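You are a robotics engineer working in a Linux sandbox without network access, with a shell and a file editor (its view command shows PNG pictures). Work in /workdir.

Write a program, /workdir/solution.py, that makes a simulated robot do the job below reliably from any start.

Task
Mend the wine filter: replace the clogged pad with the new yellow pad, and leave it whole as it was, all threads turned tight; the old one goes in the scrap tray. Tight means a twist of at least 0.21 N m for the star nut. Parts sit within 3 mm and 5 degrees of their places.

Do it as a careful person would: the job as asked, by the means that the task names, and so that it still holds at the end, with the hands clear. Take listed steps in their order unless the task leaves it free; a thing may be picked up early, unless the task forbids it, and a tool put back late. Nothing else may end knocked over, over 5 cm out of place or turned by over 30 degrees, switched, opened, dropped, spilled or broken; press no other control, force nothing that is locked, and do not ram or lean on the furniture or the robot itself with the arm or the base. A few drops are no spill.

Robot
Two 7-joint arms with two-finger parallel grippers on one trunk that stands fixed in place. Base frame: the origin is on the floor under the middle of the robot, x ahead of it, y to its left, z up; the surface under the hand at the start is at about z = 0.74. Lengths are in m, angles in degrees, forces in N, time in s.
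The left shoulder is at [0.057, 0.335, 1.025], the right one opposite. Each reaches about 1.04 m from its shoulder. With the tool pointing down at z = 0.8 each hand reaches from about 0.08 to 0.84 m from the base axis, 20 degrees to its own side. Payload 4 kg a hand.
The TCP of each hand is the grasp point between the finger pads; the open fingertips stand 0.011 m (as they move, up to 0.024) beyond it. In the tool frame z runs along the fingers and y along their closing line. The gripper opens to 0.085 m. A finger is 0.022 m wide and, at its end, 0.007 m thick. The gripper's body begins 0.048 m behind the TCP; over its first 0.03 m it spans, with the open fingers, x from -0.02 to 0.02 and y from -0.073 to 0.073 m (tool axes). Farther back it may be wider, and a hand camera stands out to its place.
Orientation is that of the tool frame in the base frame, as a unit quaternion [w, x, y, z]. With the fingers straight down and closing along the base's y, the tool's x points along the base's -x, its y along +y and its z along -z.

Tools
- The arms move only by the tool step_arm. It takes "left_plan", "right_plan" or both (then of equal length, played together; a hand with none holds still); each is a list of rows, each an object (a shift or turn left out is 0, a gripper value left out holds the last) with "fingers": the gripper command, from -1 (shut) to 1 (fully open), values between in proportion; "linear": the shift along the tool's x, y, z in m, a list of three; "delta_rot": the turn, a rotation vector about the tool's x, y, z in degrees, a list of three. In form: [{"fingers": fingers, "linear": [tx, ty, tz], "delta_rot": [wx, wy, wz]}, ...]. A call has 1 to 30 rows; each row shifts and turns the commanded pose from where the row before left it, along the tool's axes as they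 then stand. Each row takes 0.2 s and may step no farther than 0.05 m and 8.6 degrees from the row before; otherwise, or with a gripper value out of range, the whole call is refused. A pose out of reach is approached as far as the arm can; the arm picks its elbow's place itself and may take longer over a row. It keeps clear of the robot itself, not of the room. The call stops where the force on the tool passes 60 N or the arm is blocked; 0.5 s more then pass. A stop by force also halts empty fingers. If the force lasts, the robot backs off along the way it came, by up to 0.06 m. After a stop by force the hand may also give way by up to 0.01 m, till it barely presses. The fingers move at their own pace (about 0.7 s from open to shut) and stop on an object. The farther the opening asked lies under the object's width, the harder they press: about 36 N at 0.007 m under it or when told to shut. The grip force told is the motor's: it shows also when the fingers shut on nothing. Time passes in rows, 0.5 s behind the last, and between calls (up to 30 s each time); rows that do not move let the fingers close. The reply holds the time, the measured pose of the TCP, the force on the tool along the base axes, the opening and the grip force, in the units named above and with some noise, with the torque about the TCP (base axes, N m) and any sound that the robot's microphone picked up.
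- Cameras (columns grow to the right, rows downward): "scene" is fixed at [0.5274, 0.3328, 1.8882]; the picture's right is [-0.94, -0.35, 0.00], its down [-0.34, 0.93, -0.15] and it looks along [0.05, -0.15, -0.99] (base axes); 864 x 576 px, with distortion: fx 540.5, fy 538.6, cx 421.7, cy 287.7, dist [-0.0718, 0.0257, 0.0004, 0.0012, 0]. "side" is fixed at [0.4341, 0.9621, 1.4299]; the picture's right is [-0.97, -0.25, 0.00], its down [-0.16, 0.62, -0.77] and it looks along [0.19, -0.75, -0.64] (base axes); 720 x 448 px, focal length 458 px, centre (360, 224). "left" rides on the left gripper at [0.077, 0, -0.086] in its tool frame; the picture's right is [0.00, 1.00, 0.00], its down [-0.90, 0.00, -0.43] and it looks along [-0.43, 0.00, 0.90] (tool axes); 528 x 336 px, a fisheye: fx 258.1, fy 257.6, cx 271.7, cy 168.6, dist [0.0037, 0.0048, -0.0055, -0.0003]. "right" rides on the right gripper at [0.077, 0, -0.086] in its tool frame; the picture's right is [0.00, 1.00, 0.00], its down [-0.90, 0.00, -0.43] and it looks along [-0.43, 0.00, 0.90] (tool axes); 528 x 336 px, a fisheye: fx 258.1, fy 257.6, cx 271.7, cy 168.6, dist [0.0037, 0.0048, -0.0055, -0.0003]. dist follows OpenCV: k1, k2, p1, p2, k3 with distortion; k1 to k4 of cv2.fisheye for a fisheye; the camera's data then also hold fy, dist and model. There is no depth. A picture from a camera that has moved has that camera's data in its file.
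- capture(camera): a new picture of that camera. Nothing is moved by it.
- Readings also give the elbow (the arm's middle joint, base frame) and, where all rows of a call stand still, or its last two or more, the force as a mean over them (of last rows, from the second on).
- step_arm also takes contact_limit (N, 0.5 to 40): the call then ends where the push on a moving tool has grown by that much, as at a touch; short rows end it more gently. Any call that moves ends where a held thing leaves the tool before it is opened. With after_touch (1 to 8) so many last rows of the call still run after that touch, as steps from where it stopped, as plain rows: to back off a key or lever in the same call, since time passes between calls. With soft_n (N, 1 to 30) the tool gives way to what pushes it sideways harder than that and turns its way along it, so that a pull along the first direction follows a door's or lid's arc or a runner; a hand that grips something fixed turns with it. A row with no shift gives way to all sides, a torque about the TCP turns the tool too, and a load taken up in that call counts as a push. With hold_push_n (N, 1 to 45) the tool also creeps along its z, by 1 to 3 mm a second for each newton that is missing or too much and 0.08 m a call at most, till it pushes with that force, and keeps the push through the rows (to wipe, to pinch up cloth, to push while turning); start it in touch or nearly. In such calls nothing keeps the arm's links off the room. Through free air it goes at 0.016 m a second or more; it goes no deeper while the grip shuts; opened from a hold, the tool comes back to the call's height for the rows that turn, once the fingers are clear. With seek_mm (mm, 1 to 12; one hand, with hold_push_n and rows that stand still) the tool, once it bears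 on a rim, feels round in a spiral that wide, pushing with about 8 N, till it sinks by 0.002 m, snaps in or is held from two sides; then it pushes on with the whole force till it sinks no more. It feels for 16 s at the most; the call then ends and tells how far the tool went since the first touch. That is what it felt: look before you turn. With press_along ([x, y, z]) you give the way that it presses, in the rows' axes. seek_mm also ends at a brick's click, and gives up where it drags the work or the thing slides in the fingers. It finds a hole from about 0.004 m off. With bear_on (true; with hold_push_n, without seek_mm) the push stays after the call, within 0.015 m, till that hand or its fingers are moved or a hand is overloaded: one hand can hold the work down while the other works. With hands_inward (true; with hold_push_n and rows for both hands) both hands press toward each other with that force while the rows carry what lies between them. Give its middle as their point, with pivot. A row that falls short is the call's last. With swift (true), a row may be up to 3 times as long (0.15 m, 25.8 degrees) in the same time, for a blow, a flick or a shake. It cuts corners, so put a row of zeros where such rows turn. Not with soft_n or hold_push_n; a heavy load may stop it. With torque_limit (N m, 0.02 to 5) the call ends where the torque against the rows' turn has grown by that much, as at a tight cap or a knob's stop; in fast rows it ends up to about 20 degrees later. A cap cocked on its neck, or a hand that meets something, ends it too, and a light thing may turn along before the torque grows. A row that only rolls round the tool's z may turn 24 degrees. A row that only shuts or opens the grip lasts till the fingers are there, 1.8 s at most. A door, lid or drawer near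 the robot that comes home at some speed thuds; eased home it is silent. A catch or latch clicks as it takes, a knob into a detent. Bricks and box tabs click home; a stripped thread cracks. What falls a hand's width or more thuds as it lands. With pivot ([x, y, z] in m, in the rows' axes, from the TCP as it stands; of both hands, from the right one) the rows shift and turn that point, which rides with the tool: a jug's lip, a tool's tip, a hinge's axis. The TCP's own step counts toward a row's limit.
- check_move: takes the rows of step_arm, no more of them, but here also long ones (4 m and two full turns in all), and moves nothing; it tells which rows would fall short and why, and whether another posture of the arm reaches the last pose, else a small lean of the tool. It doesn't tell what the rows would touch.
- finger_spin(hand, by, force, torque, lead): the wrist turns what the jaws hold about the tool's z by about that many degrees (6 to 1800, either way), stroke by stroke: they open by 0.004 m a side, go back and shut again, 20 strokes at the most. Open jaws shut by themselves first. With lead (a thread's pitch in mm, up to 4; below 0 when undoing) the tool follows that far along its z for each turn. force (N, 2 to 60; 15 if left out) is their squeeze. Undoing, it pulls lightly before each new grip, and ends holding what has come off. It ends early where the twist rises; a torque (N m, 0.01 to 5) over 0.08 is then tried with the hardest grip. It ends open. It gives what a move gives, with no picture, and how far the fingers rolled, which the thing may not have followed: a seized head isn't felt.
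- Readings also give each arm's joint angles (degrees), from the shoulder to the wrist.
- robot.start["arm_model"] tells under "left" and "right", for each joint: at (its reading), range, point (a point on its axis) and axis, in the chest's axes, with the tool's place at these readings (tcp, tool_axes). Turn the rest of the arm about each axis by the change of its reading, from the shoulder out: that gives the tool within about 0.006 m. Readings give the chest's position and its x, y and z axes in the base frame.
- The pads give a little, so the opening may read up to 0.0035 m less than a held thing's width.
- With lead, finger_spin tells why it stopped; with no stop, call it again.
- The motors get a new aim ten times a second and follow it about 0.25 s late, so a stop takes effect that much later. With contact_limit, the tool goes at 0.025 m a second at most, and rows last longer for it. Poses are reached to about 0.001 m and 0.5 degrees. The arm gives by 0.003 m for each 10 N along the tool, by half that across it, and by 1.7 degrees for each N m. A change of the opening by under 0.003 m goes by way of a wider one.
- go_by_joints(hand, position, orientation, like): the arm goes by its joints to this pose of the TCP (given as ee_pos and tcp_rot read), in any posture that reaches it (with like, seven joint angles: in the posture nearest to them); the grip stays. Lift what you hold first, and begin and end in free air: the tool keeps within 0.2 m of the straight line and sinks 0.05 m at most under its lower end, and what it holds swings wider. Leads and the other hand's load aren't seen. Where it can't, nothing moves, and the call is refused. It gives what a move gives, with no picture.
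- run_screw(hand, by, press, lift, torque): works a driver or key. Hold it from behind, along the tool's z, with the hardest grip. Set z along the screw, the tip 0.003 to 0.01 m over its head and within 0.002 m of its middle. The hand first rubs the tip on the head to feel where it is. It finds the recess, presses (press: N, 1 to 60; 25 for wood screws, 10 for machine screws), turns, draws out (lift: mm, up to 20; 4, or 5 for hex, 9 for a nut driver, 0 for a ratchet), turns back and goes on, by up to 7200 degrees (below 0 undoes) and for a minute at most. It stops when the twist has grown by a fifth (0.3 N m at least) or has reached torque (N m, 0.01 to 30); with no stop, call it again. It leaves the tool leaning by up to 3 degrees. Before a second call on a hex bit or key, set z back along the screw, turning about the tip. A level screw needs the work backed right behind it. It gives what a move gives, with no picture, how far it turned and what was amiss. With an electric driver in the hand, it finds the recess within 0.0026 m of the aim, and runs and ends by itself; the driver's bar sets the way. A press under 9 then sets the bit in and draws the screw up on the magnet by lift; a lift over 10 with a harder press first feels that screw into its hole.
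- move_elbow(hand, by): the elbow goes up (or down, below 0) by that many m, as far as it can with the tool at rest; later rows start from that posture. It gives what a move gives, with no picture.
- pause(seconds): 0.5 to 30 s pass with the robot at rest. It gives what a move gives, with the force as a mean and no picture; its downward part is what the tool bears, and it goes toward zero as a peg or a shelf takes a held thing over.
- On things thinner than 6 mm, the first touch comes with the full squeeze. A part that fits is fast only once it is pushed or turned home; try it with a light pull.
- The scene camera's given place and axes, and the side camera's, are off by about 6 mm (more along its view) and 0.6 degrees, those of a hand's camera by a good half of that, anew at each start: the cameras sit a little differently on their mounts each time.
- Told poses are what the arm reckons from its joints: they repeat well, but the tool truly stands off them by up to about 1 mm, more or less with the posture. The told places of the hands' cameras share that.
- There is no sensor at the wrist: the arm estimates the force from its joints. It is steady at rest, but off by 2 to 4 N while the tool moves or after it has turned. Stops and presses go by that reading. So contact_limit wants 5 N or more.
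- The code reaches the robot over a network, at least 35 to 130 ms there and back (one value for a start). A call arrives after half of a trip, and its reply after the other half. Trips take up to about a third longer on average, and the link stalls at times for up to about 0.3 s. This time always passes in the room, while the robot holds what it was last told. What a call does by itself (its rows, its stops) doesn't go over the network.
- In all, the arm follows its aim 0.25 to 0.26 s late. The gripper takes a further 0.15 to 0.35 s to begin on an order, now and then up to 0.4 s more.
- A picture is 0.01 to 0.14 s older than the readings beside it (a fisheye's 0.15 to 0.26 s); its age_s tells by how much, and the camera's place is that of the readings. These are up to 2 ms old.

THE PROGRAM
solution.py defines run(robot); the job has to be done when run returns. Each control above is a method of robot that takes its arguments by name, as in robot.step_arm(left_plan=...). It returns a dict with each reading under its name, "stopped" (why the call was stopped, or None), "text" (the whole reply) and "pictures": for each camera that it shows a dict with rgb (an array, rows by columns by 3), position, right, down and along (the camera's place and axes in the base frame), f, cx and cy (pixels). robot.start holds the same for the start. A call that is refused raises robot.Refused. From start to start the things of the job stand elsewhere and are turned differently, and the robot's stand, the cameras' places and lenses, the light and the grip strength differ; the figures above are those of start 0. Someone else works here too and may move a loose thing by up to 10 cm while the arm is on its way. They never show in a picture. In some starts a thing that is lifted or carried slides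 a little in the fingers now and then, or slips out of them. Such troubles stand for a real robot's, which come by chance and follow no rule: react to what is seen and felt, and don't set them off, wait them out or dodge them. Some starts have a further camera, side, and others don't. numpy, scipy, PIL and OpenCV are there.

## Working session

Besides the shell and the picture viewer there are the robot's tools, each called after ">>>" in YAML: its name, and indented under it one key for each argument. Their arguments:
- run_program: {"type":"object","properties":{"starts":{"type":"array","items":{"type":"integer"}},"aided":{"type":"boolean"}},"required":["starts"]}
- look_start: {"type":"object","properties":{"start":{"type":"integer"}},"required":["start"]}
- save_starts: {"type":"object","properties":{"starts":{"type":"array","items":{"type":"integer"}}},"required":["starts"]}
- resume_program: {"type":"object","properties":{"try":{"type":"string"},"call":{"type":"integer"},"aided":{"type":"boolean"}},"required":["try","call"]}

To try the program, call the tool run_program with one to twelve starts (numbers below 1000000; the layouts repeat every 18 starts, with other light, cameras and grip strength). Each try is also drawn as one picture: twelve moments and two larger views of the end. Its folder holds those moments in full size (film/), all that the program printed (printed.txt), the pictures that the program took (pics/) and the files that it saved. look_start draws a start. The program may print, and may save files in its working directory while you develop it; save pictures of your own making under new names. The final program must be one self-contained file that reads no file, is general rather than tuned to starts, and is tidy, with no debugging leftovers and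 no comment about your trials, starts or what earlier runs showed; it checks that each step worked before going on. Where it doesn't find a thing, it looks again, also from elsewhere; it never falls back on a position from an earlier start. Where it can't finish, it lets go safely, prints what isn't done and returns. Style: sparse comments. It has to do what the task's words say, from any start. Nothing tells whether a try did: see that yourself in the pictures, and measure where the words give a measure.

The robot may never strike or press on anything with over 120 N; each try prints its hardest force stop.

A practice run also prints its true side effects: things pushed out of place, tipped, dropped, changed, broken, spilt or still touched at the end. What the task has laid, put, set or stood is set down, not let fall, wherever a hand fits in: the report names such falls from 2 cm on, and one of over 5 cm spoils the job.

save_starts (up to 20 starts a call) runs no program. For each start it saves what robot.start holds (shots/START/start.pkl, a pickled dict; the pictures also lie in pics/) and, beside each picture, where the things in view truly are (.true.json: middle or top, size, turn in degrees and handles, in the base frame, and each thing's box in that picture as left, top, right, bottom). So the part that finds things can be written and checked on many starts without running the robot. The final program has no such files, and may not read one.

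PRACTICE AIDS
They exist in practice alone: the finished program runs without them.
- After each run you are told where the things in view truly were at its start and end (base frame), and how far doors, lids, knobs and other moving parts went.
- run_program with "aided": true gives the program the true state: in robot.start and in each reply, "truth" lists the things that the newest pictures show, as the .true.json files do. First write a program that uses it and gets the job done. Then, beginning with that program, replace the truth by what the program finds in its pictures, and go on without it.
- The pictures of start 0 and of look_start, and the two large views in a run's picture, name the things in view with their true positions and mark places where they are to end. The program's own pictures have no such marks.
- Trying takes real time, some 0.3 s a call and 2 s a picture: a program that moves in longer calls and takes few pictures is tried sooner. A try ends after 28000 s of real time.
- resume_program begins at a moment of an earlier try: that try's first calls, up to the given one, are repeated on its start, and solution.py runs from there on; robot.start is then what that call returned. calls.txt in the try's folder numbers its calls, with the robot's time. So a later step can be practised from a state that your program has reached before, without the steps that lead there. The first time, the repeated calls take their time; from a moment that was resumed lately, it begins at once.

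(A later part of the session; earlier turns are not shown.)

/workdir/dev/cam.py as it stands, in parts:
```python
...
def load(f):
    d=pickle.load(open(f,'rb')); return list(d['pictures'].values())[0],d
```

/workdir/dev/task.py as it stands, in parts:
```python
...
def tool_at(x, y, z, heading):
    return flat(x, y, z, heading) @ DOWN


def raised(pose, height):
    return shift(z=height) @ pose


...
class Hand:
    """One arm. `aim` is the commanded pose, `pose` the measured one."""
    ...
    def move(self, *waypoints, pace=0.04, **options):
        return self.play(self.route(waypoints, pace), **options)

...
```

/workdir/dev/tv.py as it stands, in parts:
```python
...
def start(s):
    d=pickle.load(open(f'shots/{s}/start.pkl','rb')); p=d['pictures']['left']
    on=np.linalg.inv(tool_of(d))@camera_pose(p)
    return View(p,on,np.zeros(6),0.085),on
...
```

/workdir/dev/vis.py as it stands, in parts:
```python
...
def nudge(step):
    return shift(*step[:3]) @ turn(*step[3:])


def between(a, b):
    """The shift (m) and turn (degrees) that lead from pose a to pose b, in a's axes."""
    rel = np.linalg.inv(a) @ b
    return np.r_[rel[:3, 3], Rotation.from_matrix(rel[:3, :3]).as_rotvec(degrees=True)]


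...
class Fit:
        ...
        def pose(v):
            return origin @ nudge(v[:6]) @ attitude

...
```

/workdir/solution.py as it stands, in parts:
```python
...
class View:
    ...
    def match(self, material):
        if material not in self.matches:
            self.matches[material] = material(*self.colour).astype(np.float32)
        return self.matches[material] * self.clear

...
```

View /workdir/pics/m.png

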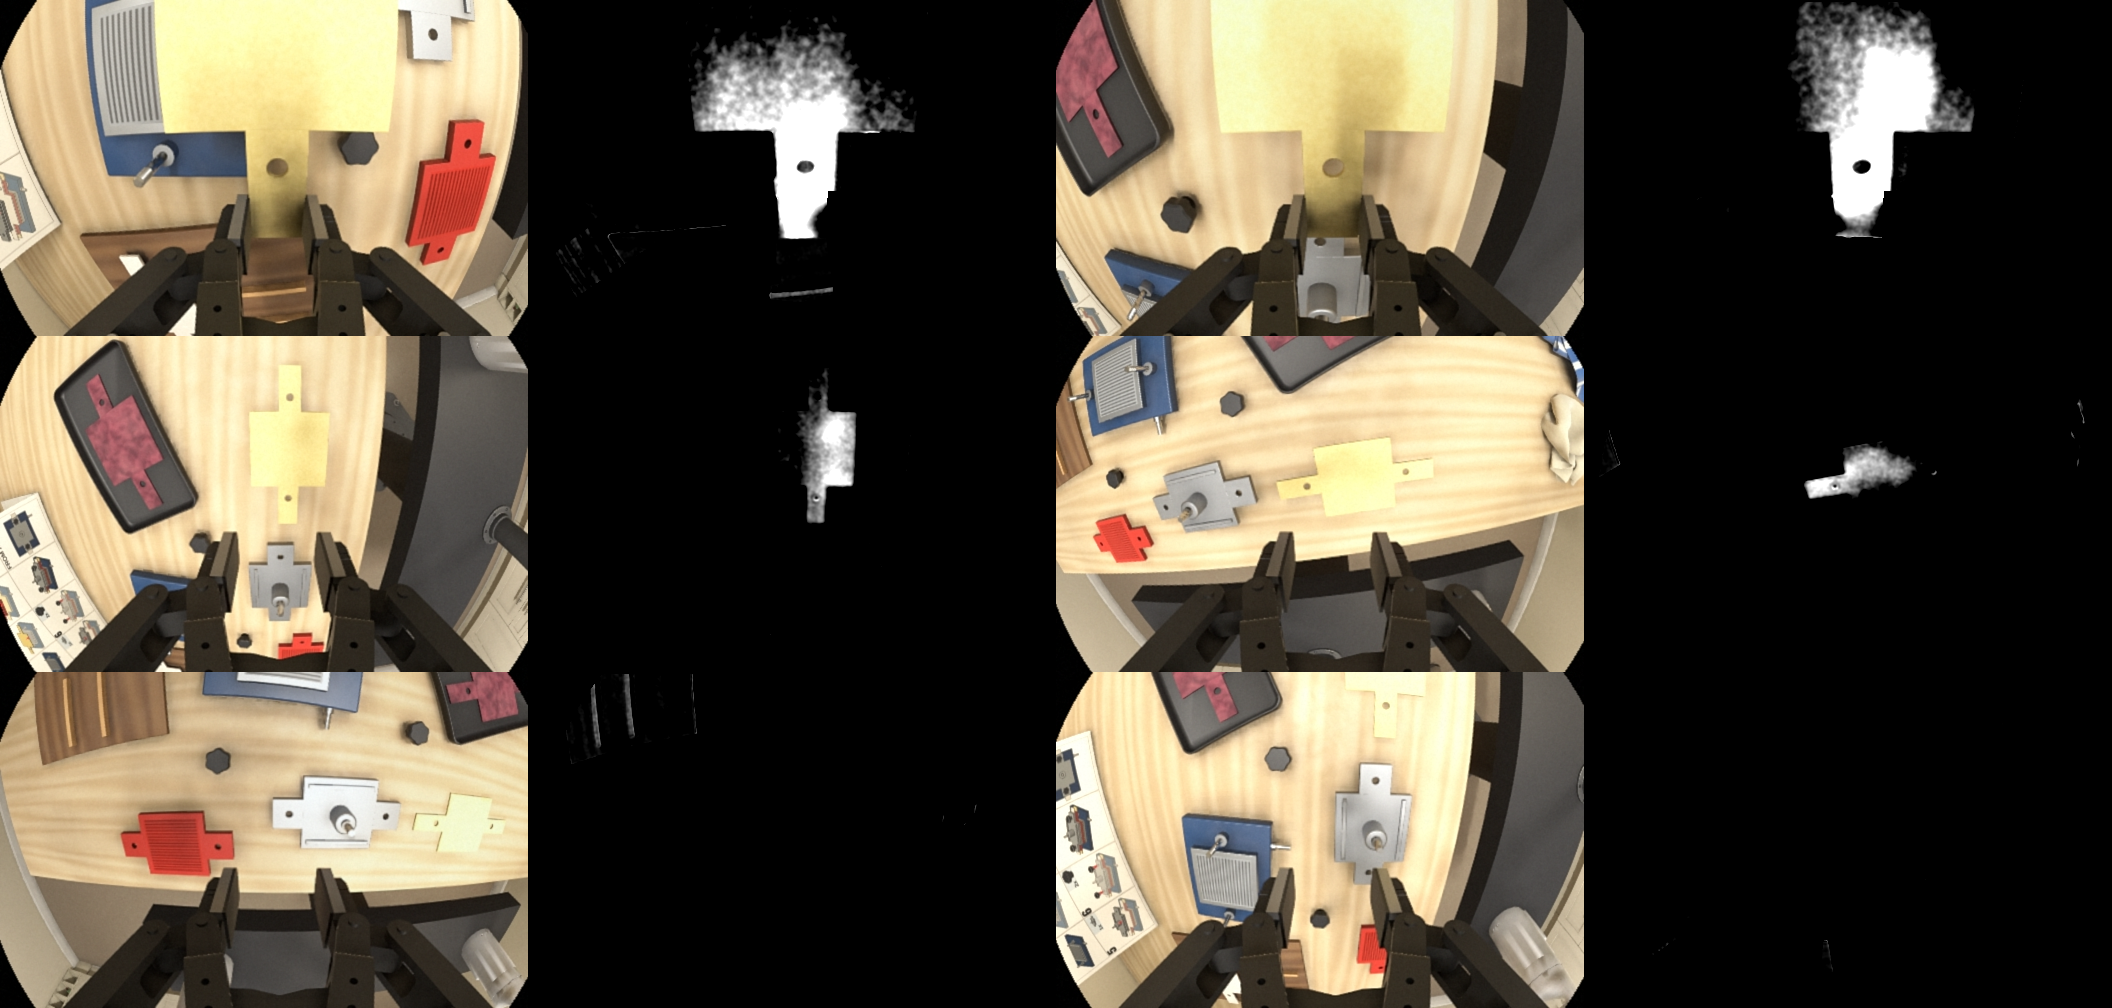

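```bash
cd /workdir && sed -n 235,316p runs/023_start107/calls.txt | tr '\n' ';'; python3 -c "
import cv2,numpy as np,glob
fs=sorted(glob.glob('runs/023_start107/pics/*_left.png'))[-24:]
ims=[cv2.putText(cv2.resize(cv2.imread(f),None,fx=.75,fy=.75,interpolation=cv2.INTER_AREA),f[-12:-9],(5,20),0,.7,(255,0,0),2) for f in fs]
cv2.imwrite('pics/m.png',np.vstack([np.hstack(ims[i:i+4]) for i in range(0,24,4)]))"
```

```text
235 430.7 s step_arm;236 432.5 s step_arm;237 433.9 s step_arm;238 434.9 s pause;239 434.9 s capture;240 437.8 s step_arm;241 438.8 s pause;242 438.9 s capture;243 440.2 s step_arm;244 441.0 s step_arm;245 441.7 s step_arm;246 443.3 s step_arm;247 444.3 s pause;248 444.4 s capture;249 446.7 s step_arm;250 448.0 s step_arm;251 449.2 s step_arm;252 450.5 s step_arm;253 451.6 s pause;254 451.6 s capture;255 454.4 s step_arm;256 455.5 s pause;257 455.6 s capture;258 457.0 s step_arm;259 457.8 s step_arm;260 459.8 s step_arm;261 461.4 s step_arm;262 462.8 s step_arm;263 463.8 s pause;264 463.9 s capture;265 466.9 s step_arm;266 467.6 s step_arm;267 469.4 s step_arm;268 470.4 s pause;269 470.4 s capture;270 475.6 s step_arm;271 476.7 s pause;272 476.7 s capture;273 479.0 s step_arm;274 479.8 s step_arm;275 481.8 s step_arm;276 483.0 s step_arm;277 483.8 s step_arm;278 485.6 s step_arm;279 487.2 s step_arm;280 487.9 s step_arm;281 488.9 s step_arm;282 489.9 s pause;283 490.0 s capture;284 491.0 s step_arm;285 491.7 s step_arm;286 493.7 s step_arm;287 494.8 s step_arm;288 495.5 s step_arm;289 496.5 s step_arm;290 497.5 s pause;291 497.6 s capture;292 498.6 s step_arm;293 499.3 s step_arm;294 500.1 s step_arm;295 501.9 s step_arm;296 503.0 s step_arm;297 503.8 s step_arm;298 504.8 s step_arm;299 505.8 s pause;300 505.9 s capture;301 506.9 s step_arm;302 507.6 s step_arm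;303 509.5 s step_arm;304 510.5 s step_arm;305 511.3 s step_arm;306 512.3 s step_arm;307 513.3 s pause;308 513.4 s capture;309 514.4 s step_arm;310 515.1 s step_arm;311 517.1 s step_arm;312 518.3 s step_arm;313 519.0 s step_arm;314 520.2 s step_arm;315 521.6 s step_arm;316 523.1 s step_arm;
```

View /workdir/pics/m.png

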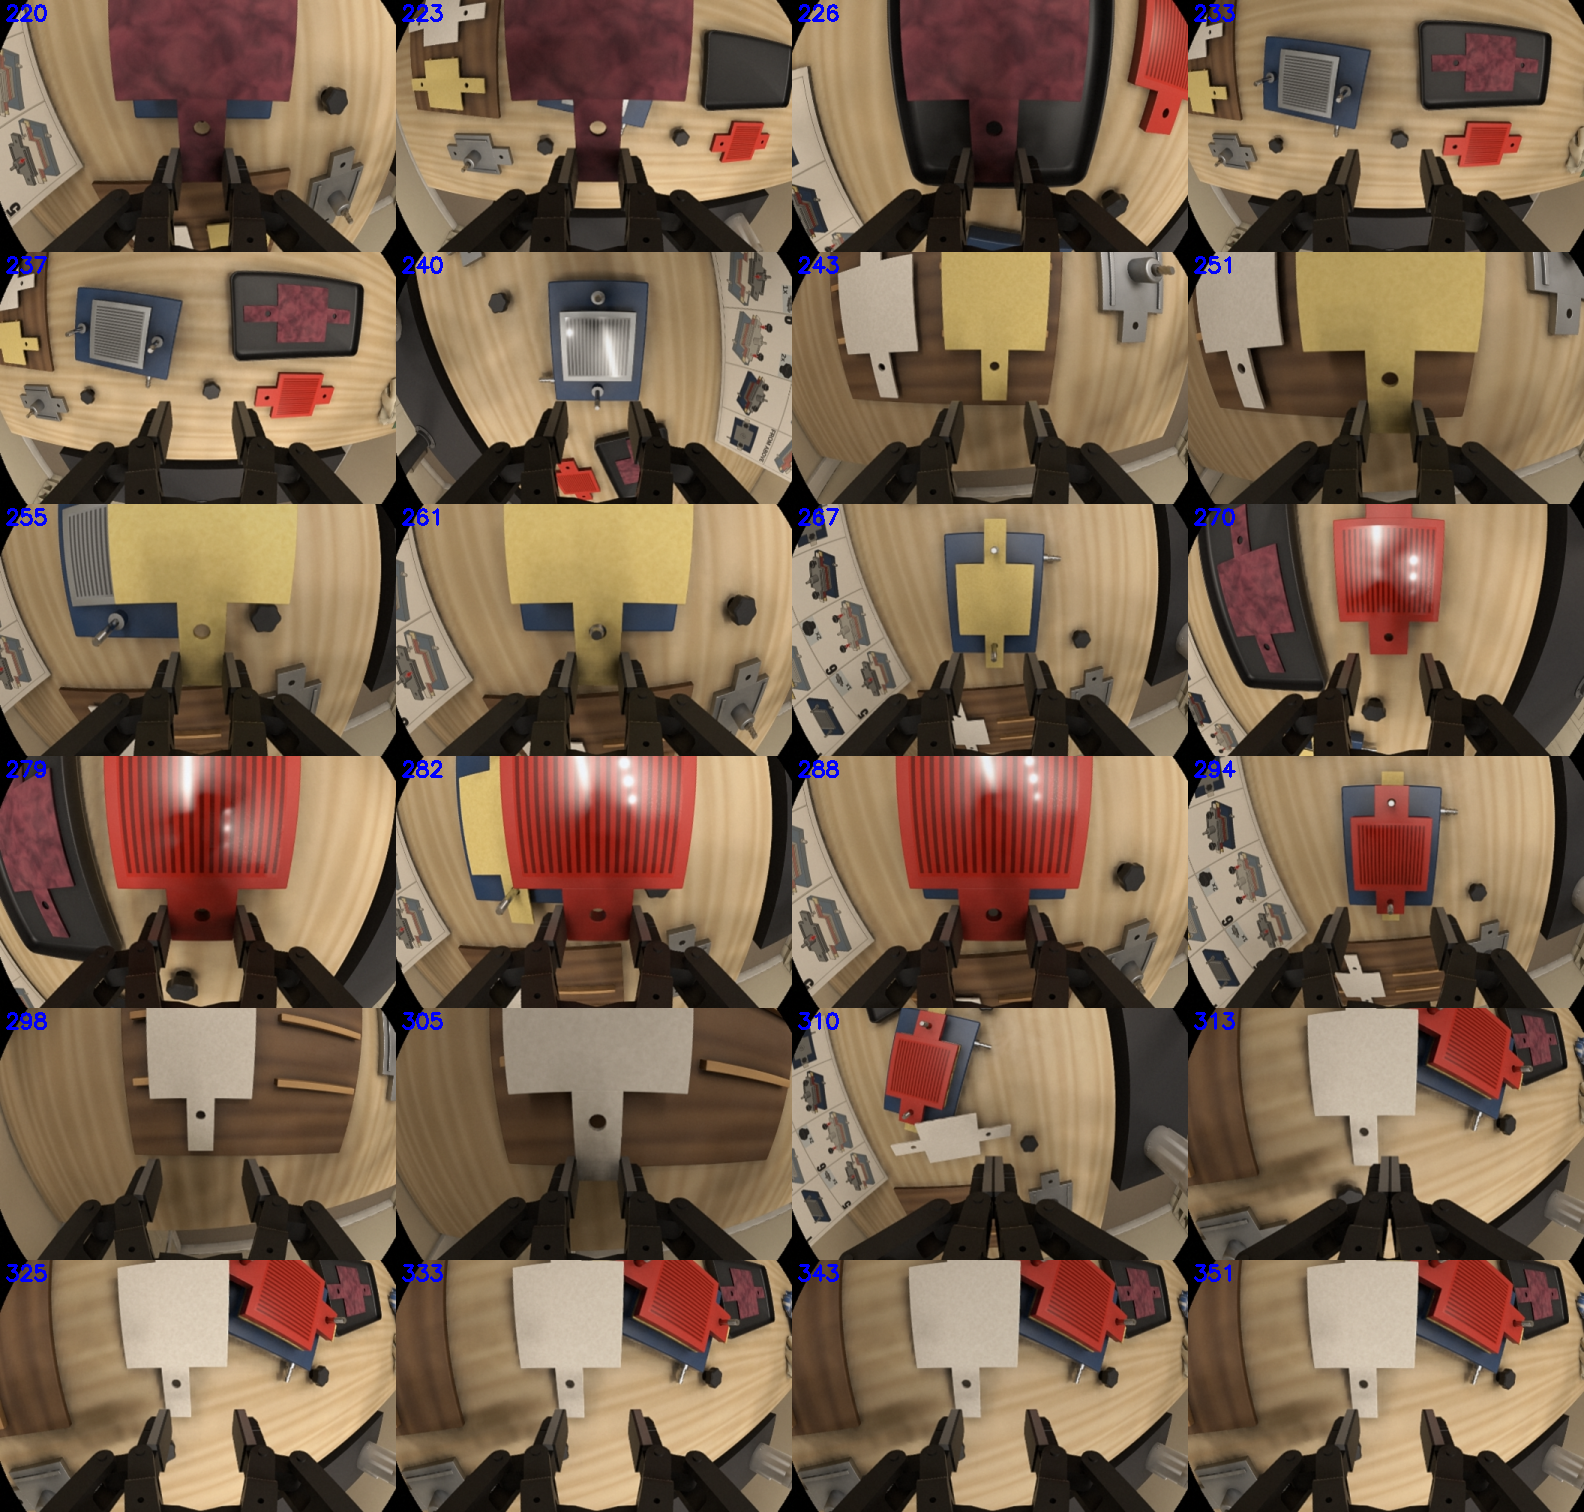

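View /workdir/runs/023_start107/film.png

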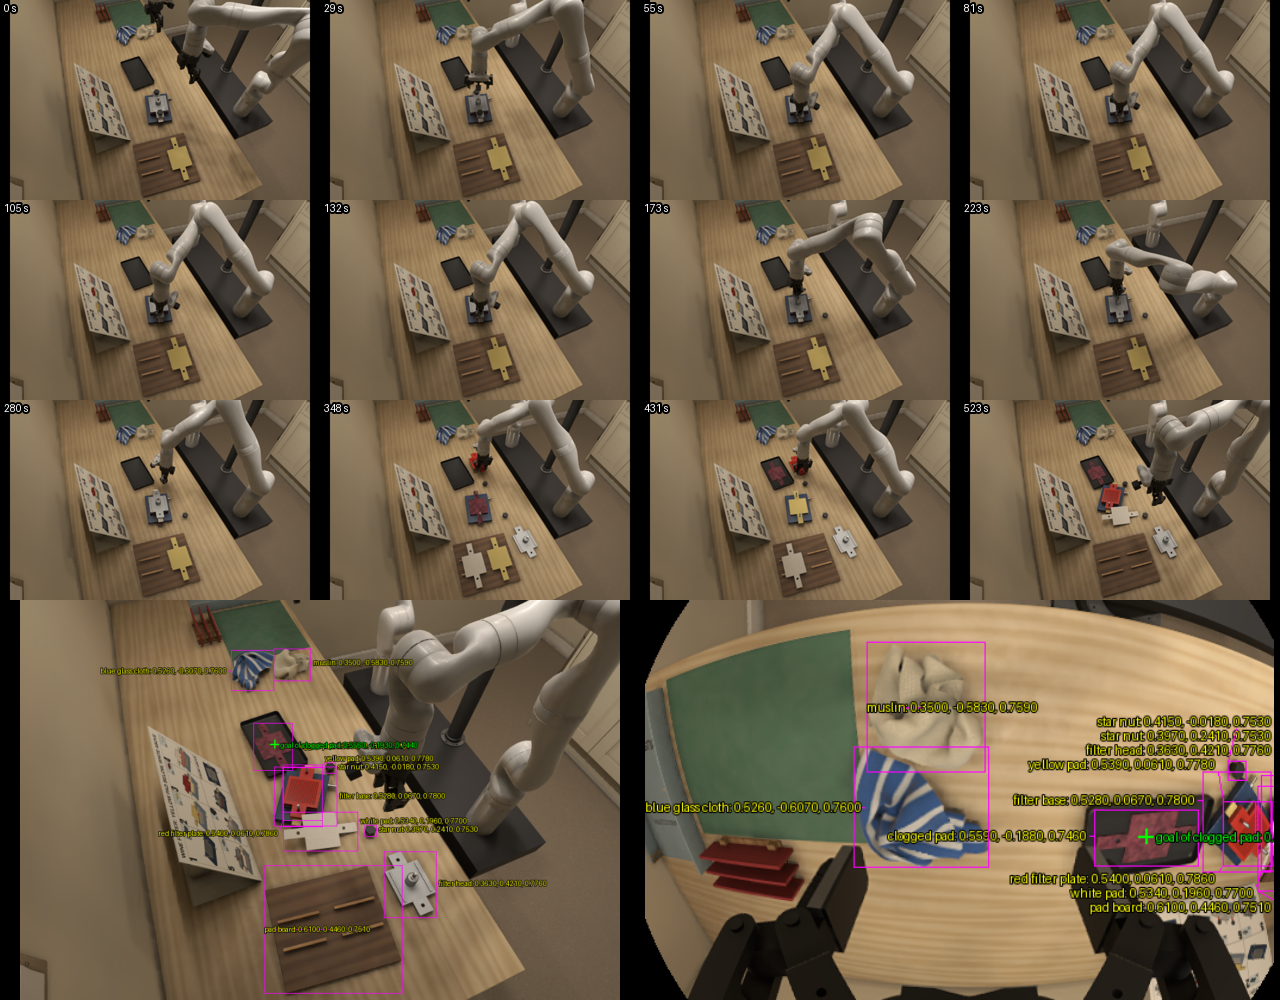

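```bash
cd /workdir && cat dev/build.py; cat dev/x3.py; grep -h -B1 -A3 "left the tool" runs/02[01]_start*/log.txt | cut -c1-220 | head -70
```

```text
import sys,pickle,base64
# build.py final | dev [last] [stagefile | capturefile stage]
s=open('dev/vis.py').read()+open('dev/task.py').read()
if sys.argv[1]=='dev':
    last=int(sys.argv[2]) if len(sys.argv)>2 else 99; res=None; c=0
    if len(sys.argv)>3:
        d=pickle.load(open(sys.argv[3],'rb'))
        i,c,st=(int(sys.argv[4]),int(sys.argv[3][-7:-4]),d['state']) if isinstance(d,dict) else d
        res=base64.b64encode(pickle.dumps((i,st))); print('resume at call',c,'stage',i)
    s+='\nLAST=%d\nRESUME=%r\nCALL0=%d\n'%(last,res,c)+open('dev/harness.py').read()
    import os
    if os.environ.get('X'): s+=open(os.environ['X']).read()
open('solution.py','w').write(s); compile(s,'s','exec')

import random
_play=Hand.play; _RNG=[]; _DROPS={}
def play(self, steps, opening=None, **options):
    f=sys._getframe(2).f_code.co_name
    if not _RNG: _RNG.append(random.Random(int(self.pose[0,3]*1e5)+int(time.time())))
    rng=_RNG[0]; part=self.side=='left' and JOB.held
    if part and f=='travel' and len(steps)>2 and _DROPS.get(part.name,0)<MAXD and rng.random()<PD.get(part.name,PD['']):
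        _DROPS[part.name]=_DROPS.get(part.name,0)+1
        k=rng.randint(1,len(steps))
        if _play(self, steps[:k], opening, **options):
            L('!!! DROP',part.name,ps(self.pose@JOB.in_hand)); print('drop',part.name,ps(self.pose@JOB.in_hand))
            _play(self,[np.zeros(6)],self.opening+0.02); _play(self,[np.zeros(6)],0)
        return False
    return _play(self, steps, opening, **options)
Hand.play=play
MAXD=2; PD={'':0.14,'first star nut':0.35,'second star nut':0.35}
    refit white pad [-0.35  0.49  1.27  0.3  -0.32  0.07] n61 sh1.00  (716.2 498.5 787.5|93.03 t0.4) [([0.717, 0.499, 0.789], -87.0, 0)]
  #290 move<travel<locate t503/912 (678.9 458.0 854.2|88.86 t0.5) j7 111 F[ 2.2 -1.8  0.6] T0.11 w0.0/29 stopped in row 8 (left hand): the held thing left the tool; the commanded pose is now the measured one ['stopped in
  #291 grip<check_grip<travel t504/913 (677.9 462.9 853.7|89.19 t0.3) j7 111 F[ 1.4 -1.1 -0.4] T0.09 w0.0/29  
  #292 move<travel<sightings t506/915 (675.9 361.0 988.8|89.19 t0.3) j7 100 F[0.4 1.5 0.2] T0.05 w0.0/29  
  #293 rest<look<sightings<survey t507/915 (675.9 361.0 988.8|89.19 t0.3) j7 100 F[0.5 1.4 0.3] T0.06 w0.0/29  
--
  #265 rest<look<take<pick t461/932 (697.8 519.0 807.7|82.13 t0.1) j7 110 F[ 0.2 -1.7  1.9] T-0.18 w0.0/28  
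  #266 grip<check_grip<look t461/933 (697.8 519.0 807.8|82.13 t0.1) j7 110 F[ 0.1 -1.2  1.7] T-0.23 w0.0/28 stopped in row 1 (left hand): the held thing left the tool; the commanded pose is now the measured one ['stopped
  #267 move<travel<sightings t464/935 (679.8 413.5 990.1|82.13 t0.2) j7 102 F[ 0.1 -1.3  1.7] T0.17 w0.0/28  
  #268 rest<look<sightings<survey t465/937 (679.9 413.7 990.0|82.13 t0.2) j7 102 F[-0.7 -1.8  0.8] T0.19 w0.0/28  
  #269 capture
--
  #266 grip<take<pick t477/763 (743.5 421.7 783.6|-85.22 t0.1) j1 4 j7 -72 F[-1.1 -1.8 -0.5] T-0.16 w28.0/40  
  #267 move<take<pick t479/766 (743.5 422.5 808.6|-85.22 t0.1) j1 4 j7 -73 F[-1.3 -1.7  0.4] T-0.13 w0.0/31 stopped in row 4 (left hand): the held thing left the tool; the commanded pose is now the measured one ['stopped
  #268 rest<look<take<pick t480/768 (743.4 422.6 808.7|-85.22 t0.1) j1 4 j7 -73 F[-1.3 -1.9  0.1] T-0.14 w0.0/31  
  #269 grip<check_grip<look t481/768 (743.4 422.5 808.6|-85.22 t0.1) j1 4 j7 -73 F[-1.3 -1.9  0. ] T-0.15 w0.0/30 stopped in row 1 (left hand): the held thing left the tool; the commanded pose is now the measured one ['s
  #270 move<travel<sightings t483/770 (680.3 527.7 990.2|-120.10 t0.1) j1 -8 j7 -32 F[-3.3 -1.9 -0.7] T-0.25 w0.0/31  
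  #271 rest<look<sightings<survey t484/771 (680.4 527.7 989.9|-120.00 t0.1) j1 -8 j7 -32 F[-3.1 -1.5 -1.1] T-0.24 w0.0/31  
  #272 capture
--
    refit white pad [-0.05  0.04  0.34  0.08  0.08 -0.05] n27 sh0.45 KEPT (734.1 526.0 786.3|-85.09 t0.1) [([0.734, 0.526, 0.789], -85.0, 0)]
  #283 move<travel<set_down t499/790 (708.0 444.4 888.8|-105.69 t0.3) j1 3 j7 -49 F[-1.8  0.4  0.4] T-0.07 w0.0/30 stopped in row 7 (left hand): the held thing left the tool; the commanded pose is now the measured one ['
  #284 grip<check_grip<travel t499/791 (708.8 445.3 889.1|-105.69 t0.3) j1 3 j7 -49 F[-1.8 -0.1 -0.8] T-0.08 w0.0/30  
  #285 move<travel<sightings t501/792 (680.1 547.8 990.6|-120.15 t0.2) j1 -11 j7 -31 F[-2.7  1.2  0.2] T0.11 w0.0/30  
  #286 rest<look<sightings<survey t502/793 (680.3 547.5 990.2|-120.10 t0.1) j1 -11 j7 -31 F[-2.6  1.8  0.6] T0.04 w0.0/30  
--
  #192 grip<take<pick t406/666 (676.6 204.5 796.4|87.24 t0.3) j1 24 j7 97 F[-0.5  1.8 -0.3] T0.03 w28.0/43  
  #193 move<take<pick t409/669 (676.6 205.5 850.8|87.24 t0.3) j1 23 j7 95 F[ 0.3  2.2 -0.2] T0.03 w0.0/32 stopped in row 7 (left hand): the held thing left the tool; the commanded pose is now the measured one ['stopped i
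  #194 rest<look<take<pick t410/670 (676.6 205.4 850.8|87.24 t0.2) j1 23 j7 95 F[ 0.7  2.5 -0.3] T0.04 w0.0/33  
  #195 grip<check_grip<look t411/671 (676.6 205.4 850.8|87.24 t0.3) j1 23 j7 95 F[ 0.4  2.5 -0.5] T0.05 w0.0/32  
  #196 move<travel<sightings t413/673 (670.4 108.6 990.8|87.24 t0.3) j1 27 j7 81 F[-0.4  1.6 -2.3] T-0.12 w0.0/33  
```

```bash
cd /workdir && cat dev/vis.py dev/task.py > solution.py && cat >> solution.py <<'E'

def run(robot):
    h = Hand(robot, 'left', robot.pause(seconds=0.5))
    def show(tag):
        r = robot.capture(camera='side') if 'side' in robot.start.get('pictures', {'side': 1}) or True else None
        print(tag, np.round(h.pose[:3, 3], 3), round(h.opening, 4), h.force, h.stopped[:60], [(t['name'], t['centre'], t['yaw'], t['tilt']) for t in r['truth'] if t['name'] in ('white pad', 'filter base')])
    show('start')
    h.move(raised(h.aim, 0.05)); show('up')
    t = tool_at(0.47, 0.27, h.aim[2, 3], 77); a = h.aim
    for k in (0.25, 0.5, 0.75):
        h.move(a @ nudge(k * between(a, t))); show(k)
E
python3 - <<'E'
import json
for n in (305,310): print(json.load(open(f'/workdir/runs/023_start107/pics/{n}_left.json'))['position'])
E
```

```text
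[0.6724, 0.4687, 0.8922]
[0.4198, 0.0618, 1.0754]
```

>>> resume_program:
  try: "023_start107"
  call: 264
  aided: true

```text
start 107: the program ran to its end; ended at 470 s after 10 calls; force stops 0; side effects: fi fine is still touched; picture: runs/024_start107/film.png
truly, at the start (base frame, m): filter base middle [0.514, 0.14, 0.78], turned -103.0 degrees; yellow pad middle [0.536, 0.455, 0.764], turned -97.0 degrees; red filter plate middle [0.527, 0.137, 0.786], turned -103.0 degrees; white pad middle [0.527, 0.137, 0.794], turned -103.0 degrees; filter head middle [0.527, 0.137, 0.832], turned -103.0 degrees; star nut middle [0.543, 0.205, 0.821], turned -103.0 degrees; star nut middle [0.511, 0.069, 0.821], turned -103.0 degrees; clogged pad middle [0.527, 0.137, 0.778], turned -103.0 degrees; scrap top [0.556, -0.183, 0.744], turned -86.0 degrees; scrap tray middle [0.556, -0.183, 0.751], turned -86.0 degrees
truly, at the end (base frame, m): filter base middle [0.51, 0.081, 0.78], turned -110.0 degrees; yellow pad middle [0.522, 0.077, 0.778], turned -110.0 degrees; red filter plate middle [0.523, 0.077, 0.786], turned -110.0 degrees; white pad middle [0.539, 0.257, 0.832], turned -82.0 degrees; filter head middle [0.363, 0.421, 0.776], turned -90.0 degrees; star nut middle [0.397, 0.241, 0.753], turned -42.0 degrees; star nut middle [0.415, -0.018, 0.753], turned -43.0 degrees; clogged pad middle [0.56, -0.182, 0.746], turned -86.0 degrees; scrap top [0.556, -0.184, 0.744], turned -86.0 degrees; pad board middle [0.61, 0.446, 0.751], turned -97.0 degrees; muslin middle [0.35, -0.583, 0.759], its own corners [[0.255, -0.623, 0.741], [0.298, -0.55, 0.741], [0.403, -0.558, 0.741], [0.344, -0.654, 0.742]], 23% lying open; blue glass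 cloth middle [0.526, -0.607, 0.76], its own corners [[0.523, -0.61, 0.741], [0.57, -0.49, 0.758], [0.578, -0.535, 0.771], [0.427, -0.663, 0.741]], 22% lying open; wine filter leaflet middle [0.84, 0.063, 0.873], turned -88.0 degrees
start [0.68  0.545 0.806] 0.028 [-0.4 -1.5 -1.4]  [('filter base', [0.514, 0.14, 0.78], -103.0, 0), ('white pad', [0.669, 0.44, 0.789], -96.0, 0)]
up [0.68  0.544 0.857] 0.028 [ 0.7 -2.4 -0.2]  [('filter base', [0.514, 0.14, 0.78], -103.0, 0), ('white pad', [0.668, 0.44, 0.839], -96.0, 0)]
0.25 [0.627 0.475 0.857] 0.028 [ 1.8 -1.4  1. ]  [('filter base', [0.514, 0.14, 0.78], -103.0, 0), ('white pad', [0.613, 0.371, 0.831], -98.0, 5)]
0.5 [0.578 0.421 0.86 ] 0.028 [ 8.  16.1  2.2]  [('filter base', [0.514, 0.14, 0.78], -103.0, 0), ('white pad', [0.565, 0.318, 0.831], -97.0, 6)]
0.75 [0.525 0.355 0.86 ] 0.034 [ 4.7 22.4  1. ]  [('filter base', [0.51, 0.081, 0.78], -110.0, 0), ('white pad', [0.539, 0.257, 0.832], -82.0, 7)]
```

```bash
cd /workdir && cp dev/fallback_023.py solution.py && python3 - <<'E'
import glob,re,numpy as np
for f in sorted(glob.glob('runs/0[12]*_start*/log.txt')):
    if int(f[5:8])<15: continue
    last={}
    for l in open(f):
        m=re.match(r'\s+refit (.*?) \[(.*?)\] n(\d+) sh([\d.]+) (KEPT)?',l)
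        if m:
            v=np.array(m.group(2).split(),float); n=m.group(1)
            if (np.abs(v[2])>4.5 or np.abs(v[3:5]).max()>3) and (n not in last or np.abs(v-last[n]).max()>2) and 'nut' not in n: print(f[5:-8],n,v,m.group(4),m.group(5) or '')
            last[n]=v
E
```

```text
020_start13 clogged pad [ 1.19 -0.63 -5.19  0.13 -4.36  0.18] 1.00 
020_start13 white pad [ 1.19 -0.57 -4.19 -0.02 -3.38  0.15] 1.00 
020_start13 white pad [ 1.45 -0.76 -8.15  0.23 -5.65  0.27] 0.95 
020_start7 red plate [ 1.11 -0.34 -4.76  0.04 -4.23  0.1 ] 1.00 
021_start20 clogged pad [-1.38  0.45 -7.07  0.37 -4.99 -0.17] 1.00 
021_start24 clogged pad [ 0.64 -0.23 -6.85  0.17 -4.43  0.02] 1.00 
021_start24 red plate [ 0.54 -0.01 -3.58 -0.21 -4.34 -0.17] 1.00 
021_start24 white pad [ 1.13 -0.34 -4.16  0.5  -3.87  0.06] 0.96 
021_start26 filter head [ 0.3   1.09 -4.58  0.77 -0.25 -0.84] 0.96 
021_start27 clogged pad [-0.7  -0.56 -6.01  0.76 -4.48  0.61] 1.00 
021_start5 clogged pad [ 0.07  0.48 -5.52  0.42 -4.8  -0.16] 1.00 
022_start36 white pad [ 0.52  0.54 -4.93  0.24 -4.01  0.1 ] 1.00 
022_start36 red plate [ 0.14  0.87 -5.59 -0.02 -4.67 -0.23] 1.00 
022_start39 white pad [-0.78 -0.62 -6.25  0.32 -4.09  0.28] 0.88 
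022_start46 filter head [ 0.54  1.08 -4.79 -0.1  -0.26  0.5 ] 0.96 
022_start46 filter head [  0.66   6.96 -30.33   0.33   0.42  -0.64] 0.94 
022_start46 red plate [ 0.86 -0.38 -4.25 -0.09 -4.69 -0.06] 1.00 
022_start46 clogged pad [ 0.51 -0.4  -6.41  0.43 -4.43 -0.03] 1.00 
022_start48 clogged pad [ 0.5  -0.03 -5.26  0.48 -4.34 -0.12] 1.00 
```

```bash
cd /workdir && for s in 20 43 53; do echo "=== $s"; grep -v "capture$" runs/022_start$s/log.txt | grep -B14 Traceback | cut -c1-330; done
```

```text
=== 20
  #116 move<travel t278/561 (636.1 38.7 803.8|124.72 t0.7) j1 36 j7 39 F[-0.5  1.3  1.2] T-0.11 w28.4/32  
!!! DROP second star nut (635.5 40.1 773.5|124.75 t0.1)
  #117 move<travel t280/563 (635.8 38.5 803.9|124.72 t0.7) j1 36 j7 39 F[1.6 0.8 0.2] T-0.08 w48.5/0  
  #118 move<travel t281/565 (635.8 38.5 803.9|124.72 t0.7) j1 36 j7 39 F[1.3 0.9 0.4] T-0.08 w0.0/30  
  #119 grip<check_grip t282/565 (635.8 38.5 803.9|124.72 t0.7) j1 36 j7 39 F[1.1 1.  0.3] T-0.05 w0.0/30  
  #120 move<travel t284/567 (634.3 40.1 993.7|124.72 t0.5) j1 34 j7 36 F[ 1.5  2.  -0.4] T0.00 w0.0/30  
  #121 rest<look<sightings<survey t285/568 (634.3 40.0 992.9|124.72 t0.3) j1 34 j7 36 F[ 1.2  1.6 -0.5] T0.08 w0.0/30  
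    spot second star nut (638.7 -13.8 766.0|-172.96 t180.0) n58 sh1.00 exp False [([0.415, 0.292, 0.753], 5.0, 0), ([0.641, -0.013, 0.753], 8.0, 180)]
  #123 move<travel t287/572 (638.0 -13.5 833.2|127.13 t0.1) j1 38 j7 31 F[ 0.2  0.7 -0.9] T-0.18 w0.0/30  
  #124 rest<look<locate<pick t288/572 (638.2 -13.7 833.7|127.02 t0.3) j1 38 j7 31 F[ 1.5  1.2 -0.2] T-0.21 w0.0/30  
    spot second star nut (639.3 -13.7 766.0|-173.15 t180.0) n56 sh1.00 exp (638.7 -13.8 766.0|-172.96 t180.0) [([0.415, 0.292, 0.753], 5.0, 0), ([0.641, -0.013, 0.753], 8.0, 180)]
  #126 move<travel t292/580 (640.0 -10.3 941.0|141.69 t5.2) j1 32 j7 9 F[ 0.9  0.6 -1.9] T-0.03 w46.1/0  ['left hand out of reach, approached as far as the arm can: row 6 (row 6: joint 4 at its end (1 is at the shoulder); short by 0.001 m and 4.0 degrees)']
  #127 move<travel t293/581 (639.7 -9.7 940.4|142.53 t5.3) j1 31 j7 8 F[ 0.8 -0.7 -0.4] T-0.18 w46.1/0  ['left hand out of reach, approached as far as the arm can: row 1 (row 1: joint 4 at its end (1 is at the shoulder); short by 0.001 m and 6.0 degrees)']
  #128 move<travel t294/583 (639.2 -9.0 940.3|143.00 t5.4) j1 31 j7 8 F[ 0.1  0.4 -0.8] T-0.22 w46.1/0  ['left hand out of reach, approached as far as the arm can: row 1 (row 1: joint 4 at its end (1 is at the shoulder); short by 0.001 m and 5.0 degrees)']
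Traceback (most recent call last):
=== 43
  #442 rest<look<take<turn_over t678/1147 (662.7 350.4 802.0|57.80 t0.1) j1 -0 j7 126 F[-0.7 -1.   0.5] T0.05 w28.5/41  
    refit first star nut [  -1.22    0.27   31.04  -88.91 -155.46    0.44] n23 sh0.96  (661.8 350.0 801.9|178.25 t179.0) [([0.662, 0.35, 0.788], -2.0, 180), ([0.456, -0.01, 0.753], -59.0, 0)]
  #444 move<travel t681/1154 (495.8 251.1 796.2|57.49 t0.9) j1 14 j7 115 F[ 1.1 -0.3 -0.8] T-0.07 w28.5/41  
  #445 rest<look<set_down<turn_over t682/1155 (495.7 251.1 796.2|57.49 t0.9) j1 14 j7 115 F[ 1.  -0.4 -0.5] T-0.08 w28.5/41  
    refit first star nut [  -1.07    0.41   30.9   -88.75 -155.31    1.22] n23 sh0.96  (495.0 250.8 796.0|177.94 t179.5) [([0.495, 0.251, 0.782], -2.0, 179), ([0.456, -0.01, 0.753], -59.0, 0)]
  #447 move<lower t684/1160 (495.3 251.3 767.1|57.48 t1.4) j1 14 j7 114 F[-0.6 -0.3  1.2] T0.12 w28.5/41 stopped in row 7 (left hand): the force on the tool changed by as much as was asked; the commanded pose now li ["stopped in row 7 (left hand): the force on the tool changed by as much as was asked; the commanded pose now lies
  #448 grip<release t685/1161 (495.2 251.3 767.1|57.38 t1.4) j1 14 j7 114 F[-0.4 -0.2  1.1] T0.12 w41.5/0  
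  #449 slide<release t686/1162 (495.6 250.0 812.1|57.48 t1.4) j1 14 j7 113 F[-0.8  0.   0.3] T0.02 w41.5/0  
  #450 move<travel t689/1165 (494.2 250.9 830.2|117.74 t0.2) j1 23 j7 66 F[-0.6  1.1  0.7] T0.05 w41.5/0  
  #451 rest<look<locate<pick t690/1166 (494.4 250.8 831.1|117.58 t0.3) j1 23 j7 66 F[-0.9  1.4  1. ] T0.04 w41.5/0  
    spot first star nut (494.3 251.0 766.0|177.52 t180.0) n56 sh1.00 exp (494.4 250.6 766.0|177.93 t180.0) [([0.495, 0.251, 0.753], -2.0, 180), ([0.456, -0.01, 0.753], -59.0, 0)]
  #453 move<travel t698/1178 (465.8 252.5 928.6|177.45 t44.7) j1 -38 j7 59 F[-0.2 -0.8  0.9] T0.19 w45.6/0  ['left hand out of reach, approached as far as the arm can: row 17 (row 17: joint 4 at its end (1 is at the shoulder); short by 0.028 m and 0.0 degrees)']
  #454 move<travel t698/1179 (466.5 251.6 924.3|177.30 t44.7) j1 -37 j7 58 F[-1.2 -0.5  1.6] T0.18 w45.6/0  ['left hand out of reach, approached as far as the arm can: row 1 (row 1: joint 4 at its end (1 is at the shoulder); short by 0.032 m and 0.0 degrees)']
  #455 move<travel t699/1180 (467.9 251.3 920.6|177.26 t44.0) j1 -36 j7 59 F[-0.2 -0.7  0.4] T0.20 w45.6/0  ['left hand out of reach, approached as far as the arm can: row 1 (row 1: joint 4 at its end (1 is at the shoulder); short by 0.031 m and 0.0 degrees)']
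Traceback (most recent call last):
=== 53
  #296 move<travel t505/886 (465.8 239.1 855.8|76.76 t0.3) j1 16 j7 95 F[-1.2 -1.9  0.2] T-0.02 w27.9/45  
!!! DROP white pad (440.4 136.3 836.1|76.35 t0.3)
  #297 move<travel t506/887 (466.4 239.5 855.5|76.77 t0.4) j1 16 j7 95 F[-1.  -2.1  0.1] T0.13 w47.6/0  
  #298 move<travel t507/888 (466.3 239.5 854.2|76.77 t0.4) j1 16 j7 95 F[-0.1 -1.7  0.3] T0.05 w0.0/26  
  #299 grip<check_grip t508/889 (466.3 239.5 854.3|76.77 t0.4) j1 16 j7 95 F[-0.1 -2.1  0.2] T0.04 w0.0/26  
  #300 move<travel t510/890 (440.8 136.8 990.9|76.76 t0.3) j1 31 j7 79 F[-1.5 -2.1 -0.3] T0.05 w0.0/26  
  #301 rest<look<sightings<survey t511/891 (441.2 136.9 990.3|76.77 t0.4) j1 31 j7 79 F[-2.  -1.8 -0.3] T-0.01 w0.0/26  
    spot white pad (438.6 145.9 768.1|76.37 t33.3) n124 sh0.97 exp False [([0.438, 0.146, 0.77], -103.0, 33)]
  #303 move<travel t514/895 (447.7 227.1 871.3|76.37 t33.2) j1 23 j7 82 F[-0.8 -1.3 -2.6] T0.31 w0.0/26  
  #304 rest<look<locate<pick t515/896 (446.8 227.5 870.8|76.35 t33.2) j1 23 j7 82 F[-1.1 -1.4 -3.5] T0.33 w0.0/26  
    spot white pad (437.4 145.6 768.5|76.35 t33.5) n89 sh1.00 exp (438.6 145.9 768.1|76.37 t33.3) [([0.438, 0.146, 0.77], -103.0, 33)]
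  #306 move<travel t518/900 (443.1 237.7 848.4|76.37 t33.2) j1 -13 j7 127 F[-0.5  0.2 -1.1] T0.05 w42.0/0  ['left hand out of reach, approached as far as the arm can: row 1 (row 1: joint 4 at its end (1 is at the shoulder); short by 0.009 m and 0.0 degrees)']
  #307 move<travel t519/901 (442.3 239.6 845.1|76.46 t33.2) j1 -25 j7 142 F[-0.7 -1.3 -0.5] T0.30 w42.0/0  ['left hand out of reach, approached as far as the arm can: row 1 (row 1: joint 4 at its end (1 is at the shoulder); short by 0.018 m and 0.0 degrees)']
  #308 move<travel t520/903 (441.7 240.4 843.0|76.28 t33.3) j1 -30 j7 149 F[-1.5 -1.5 -2. ] T0.17 w42.0/0  ['left hand out of reach, approached as far as the arm can: row 1 (row 1: joint 4 at its end (1 is at the shoulder); short by 0.036 m and 0.0 degrees)']
Traceback (most recent call last):
```

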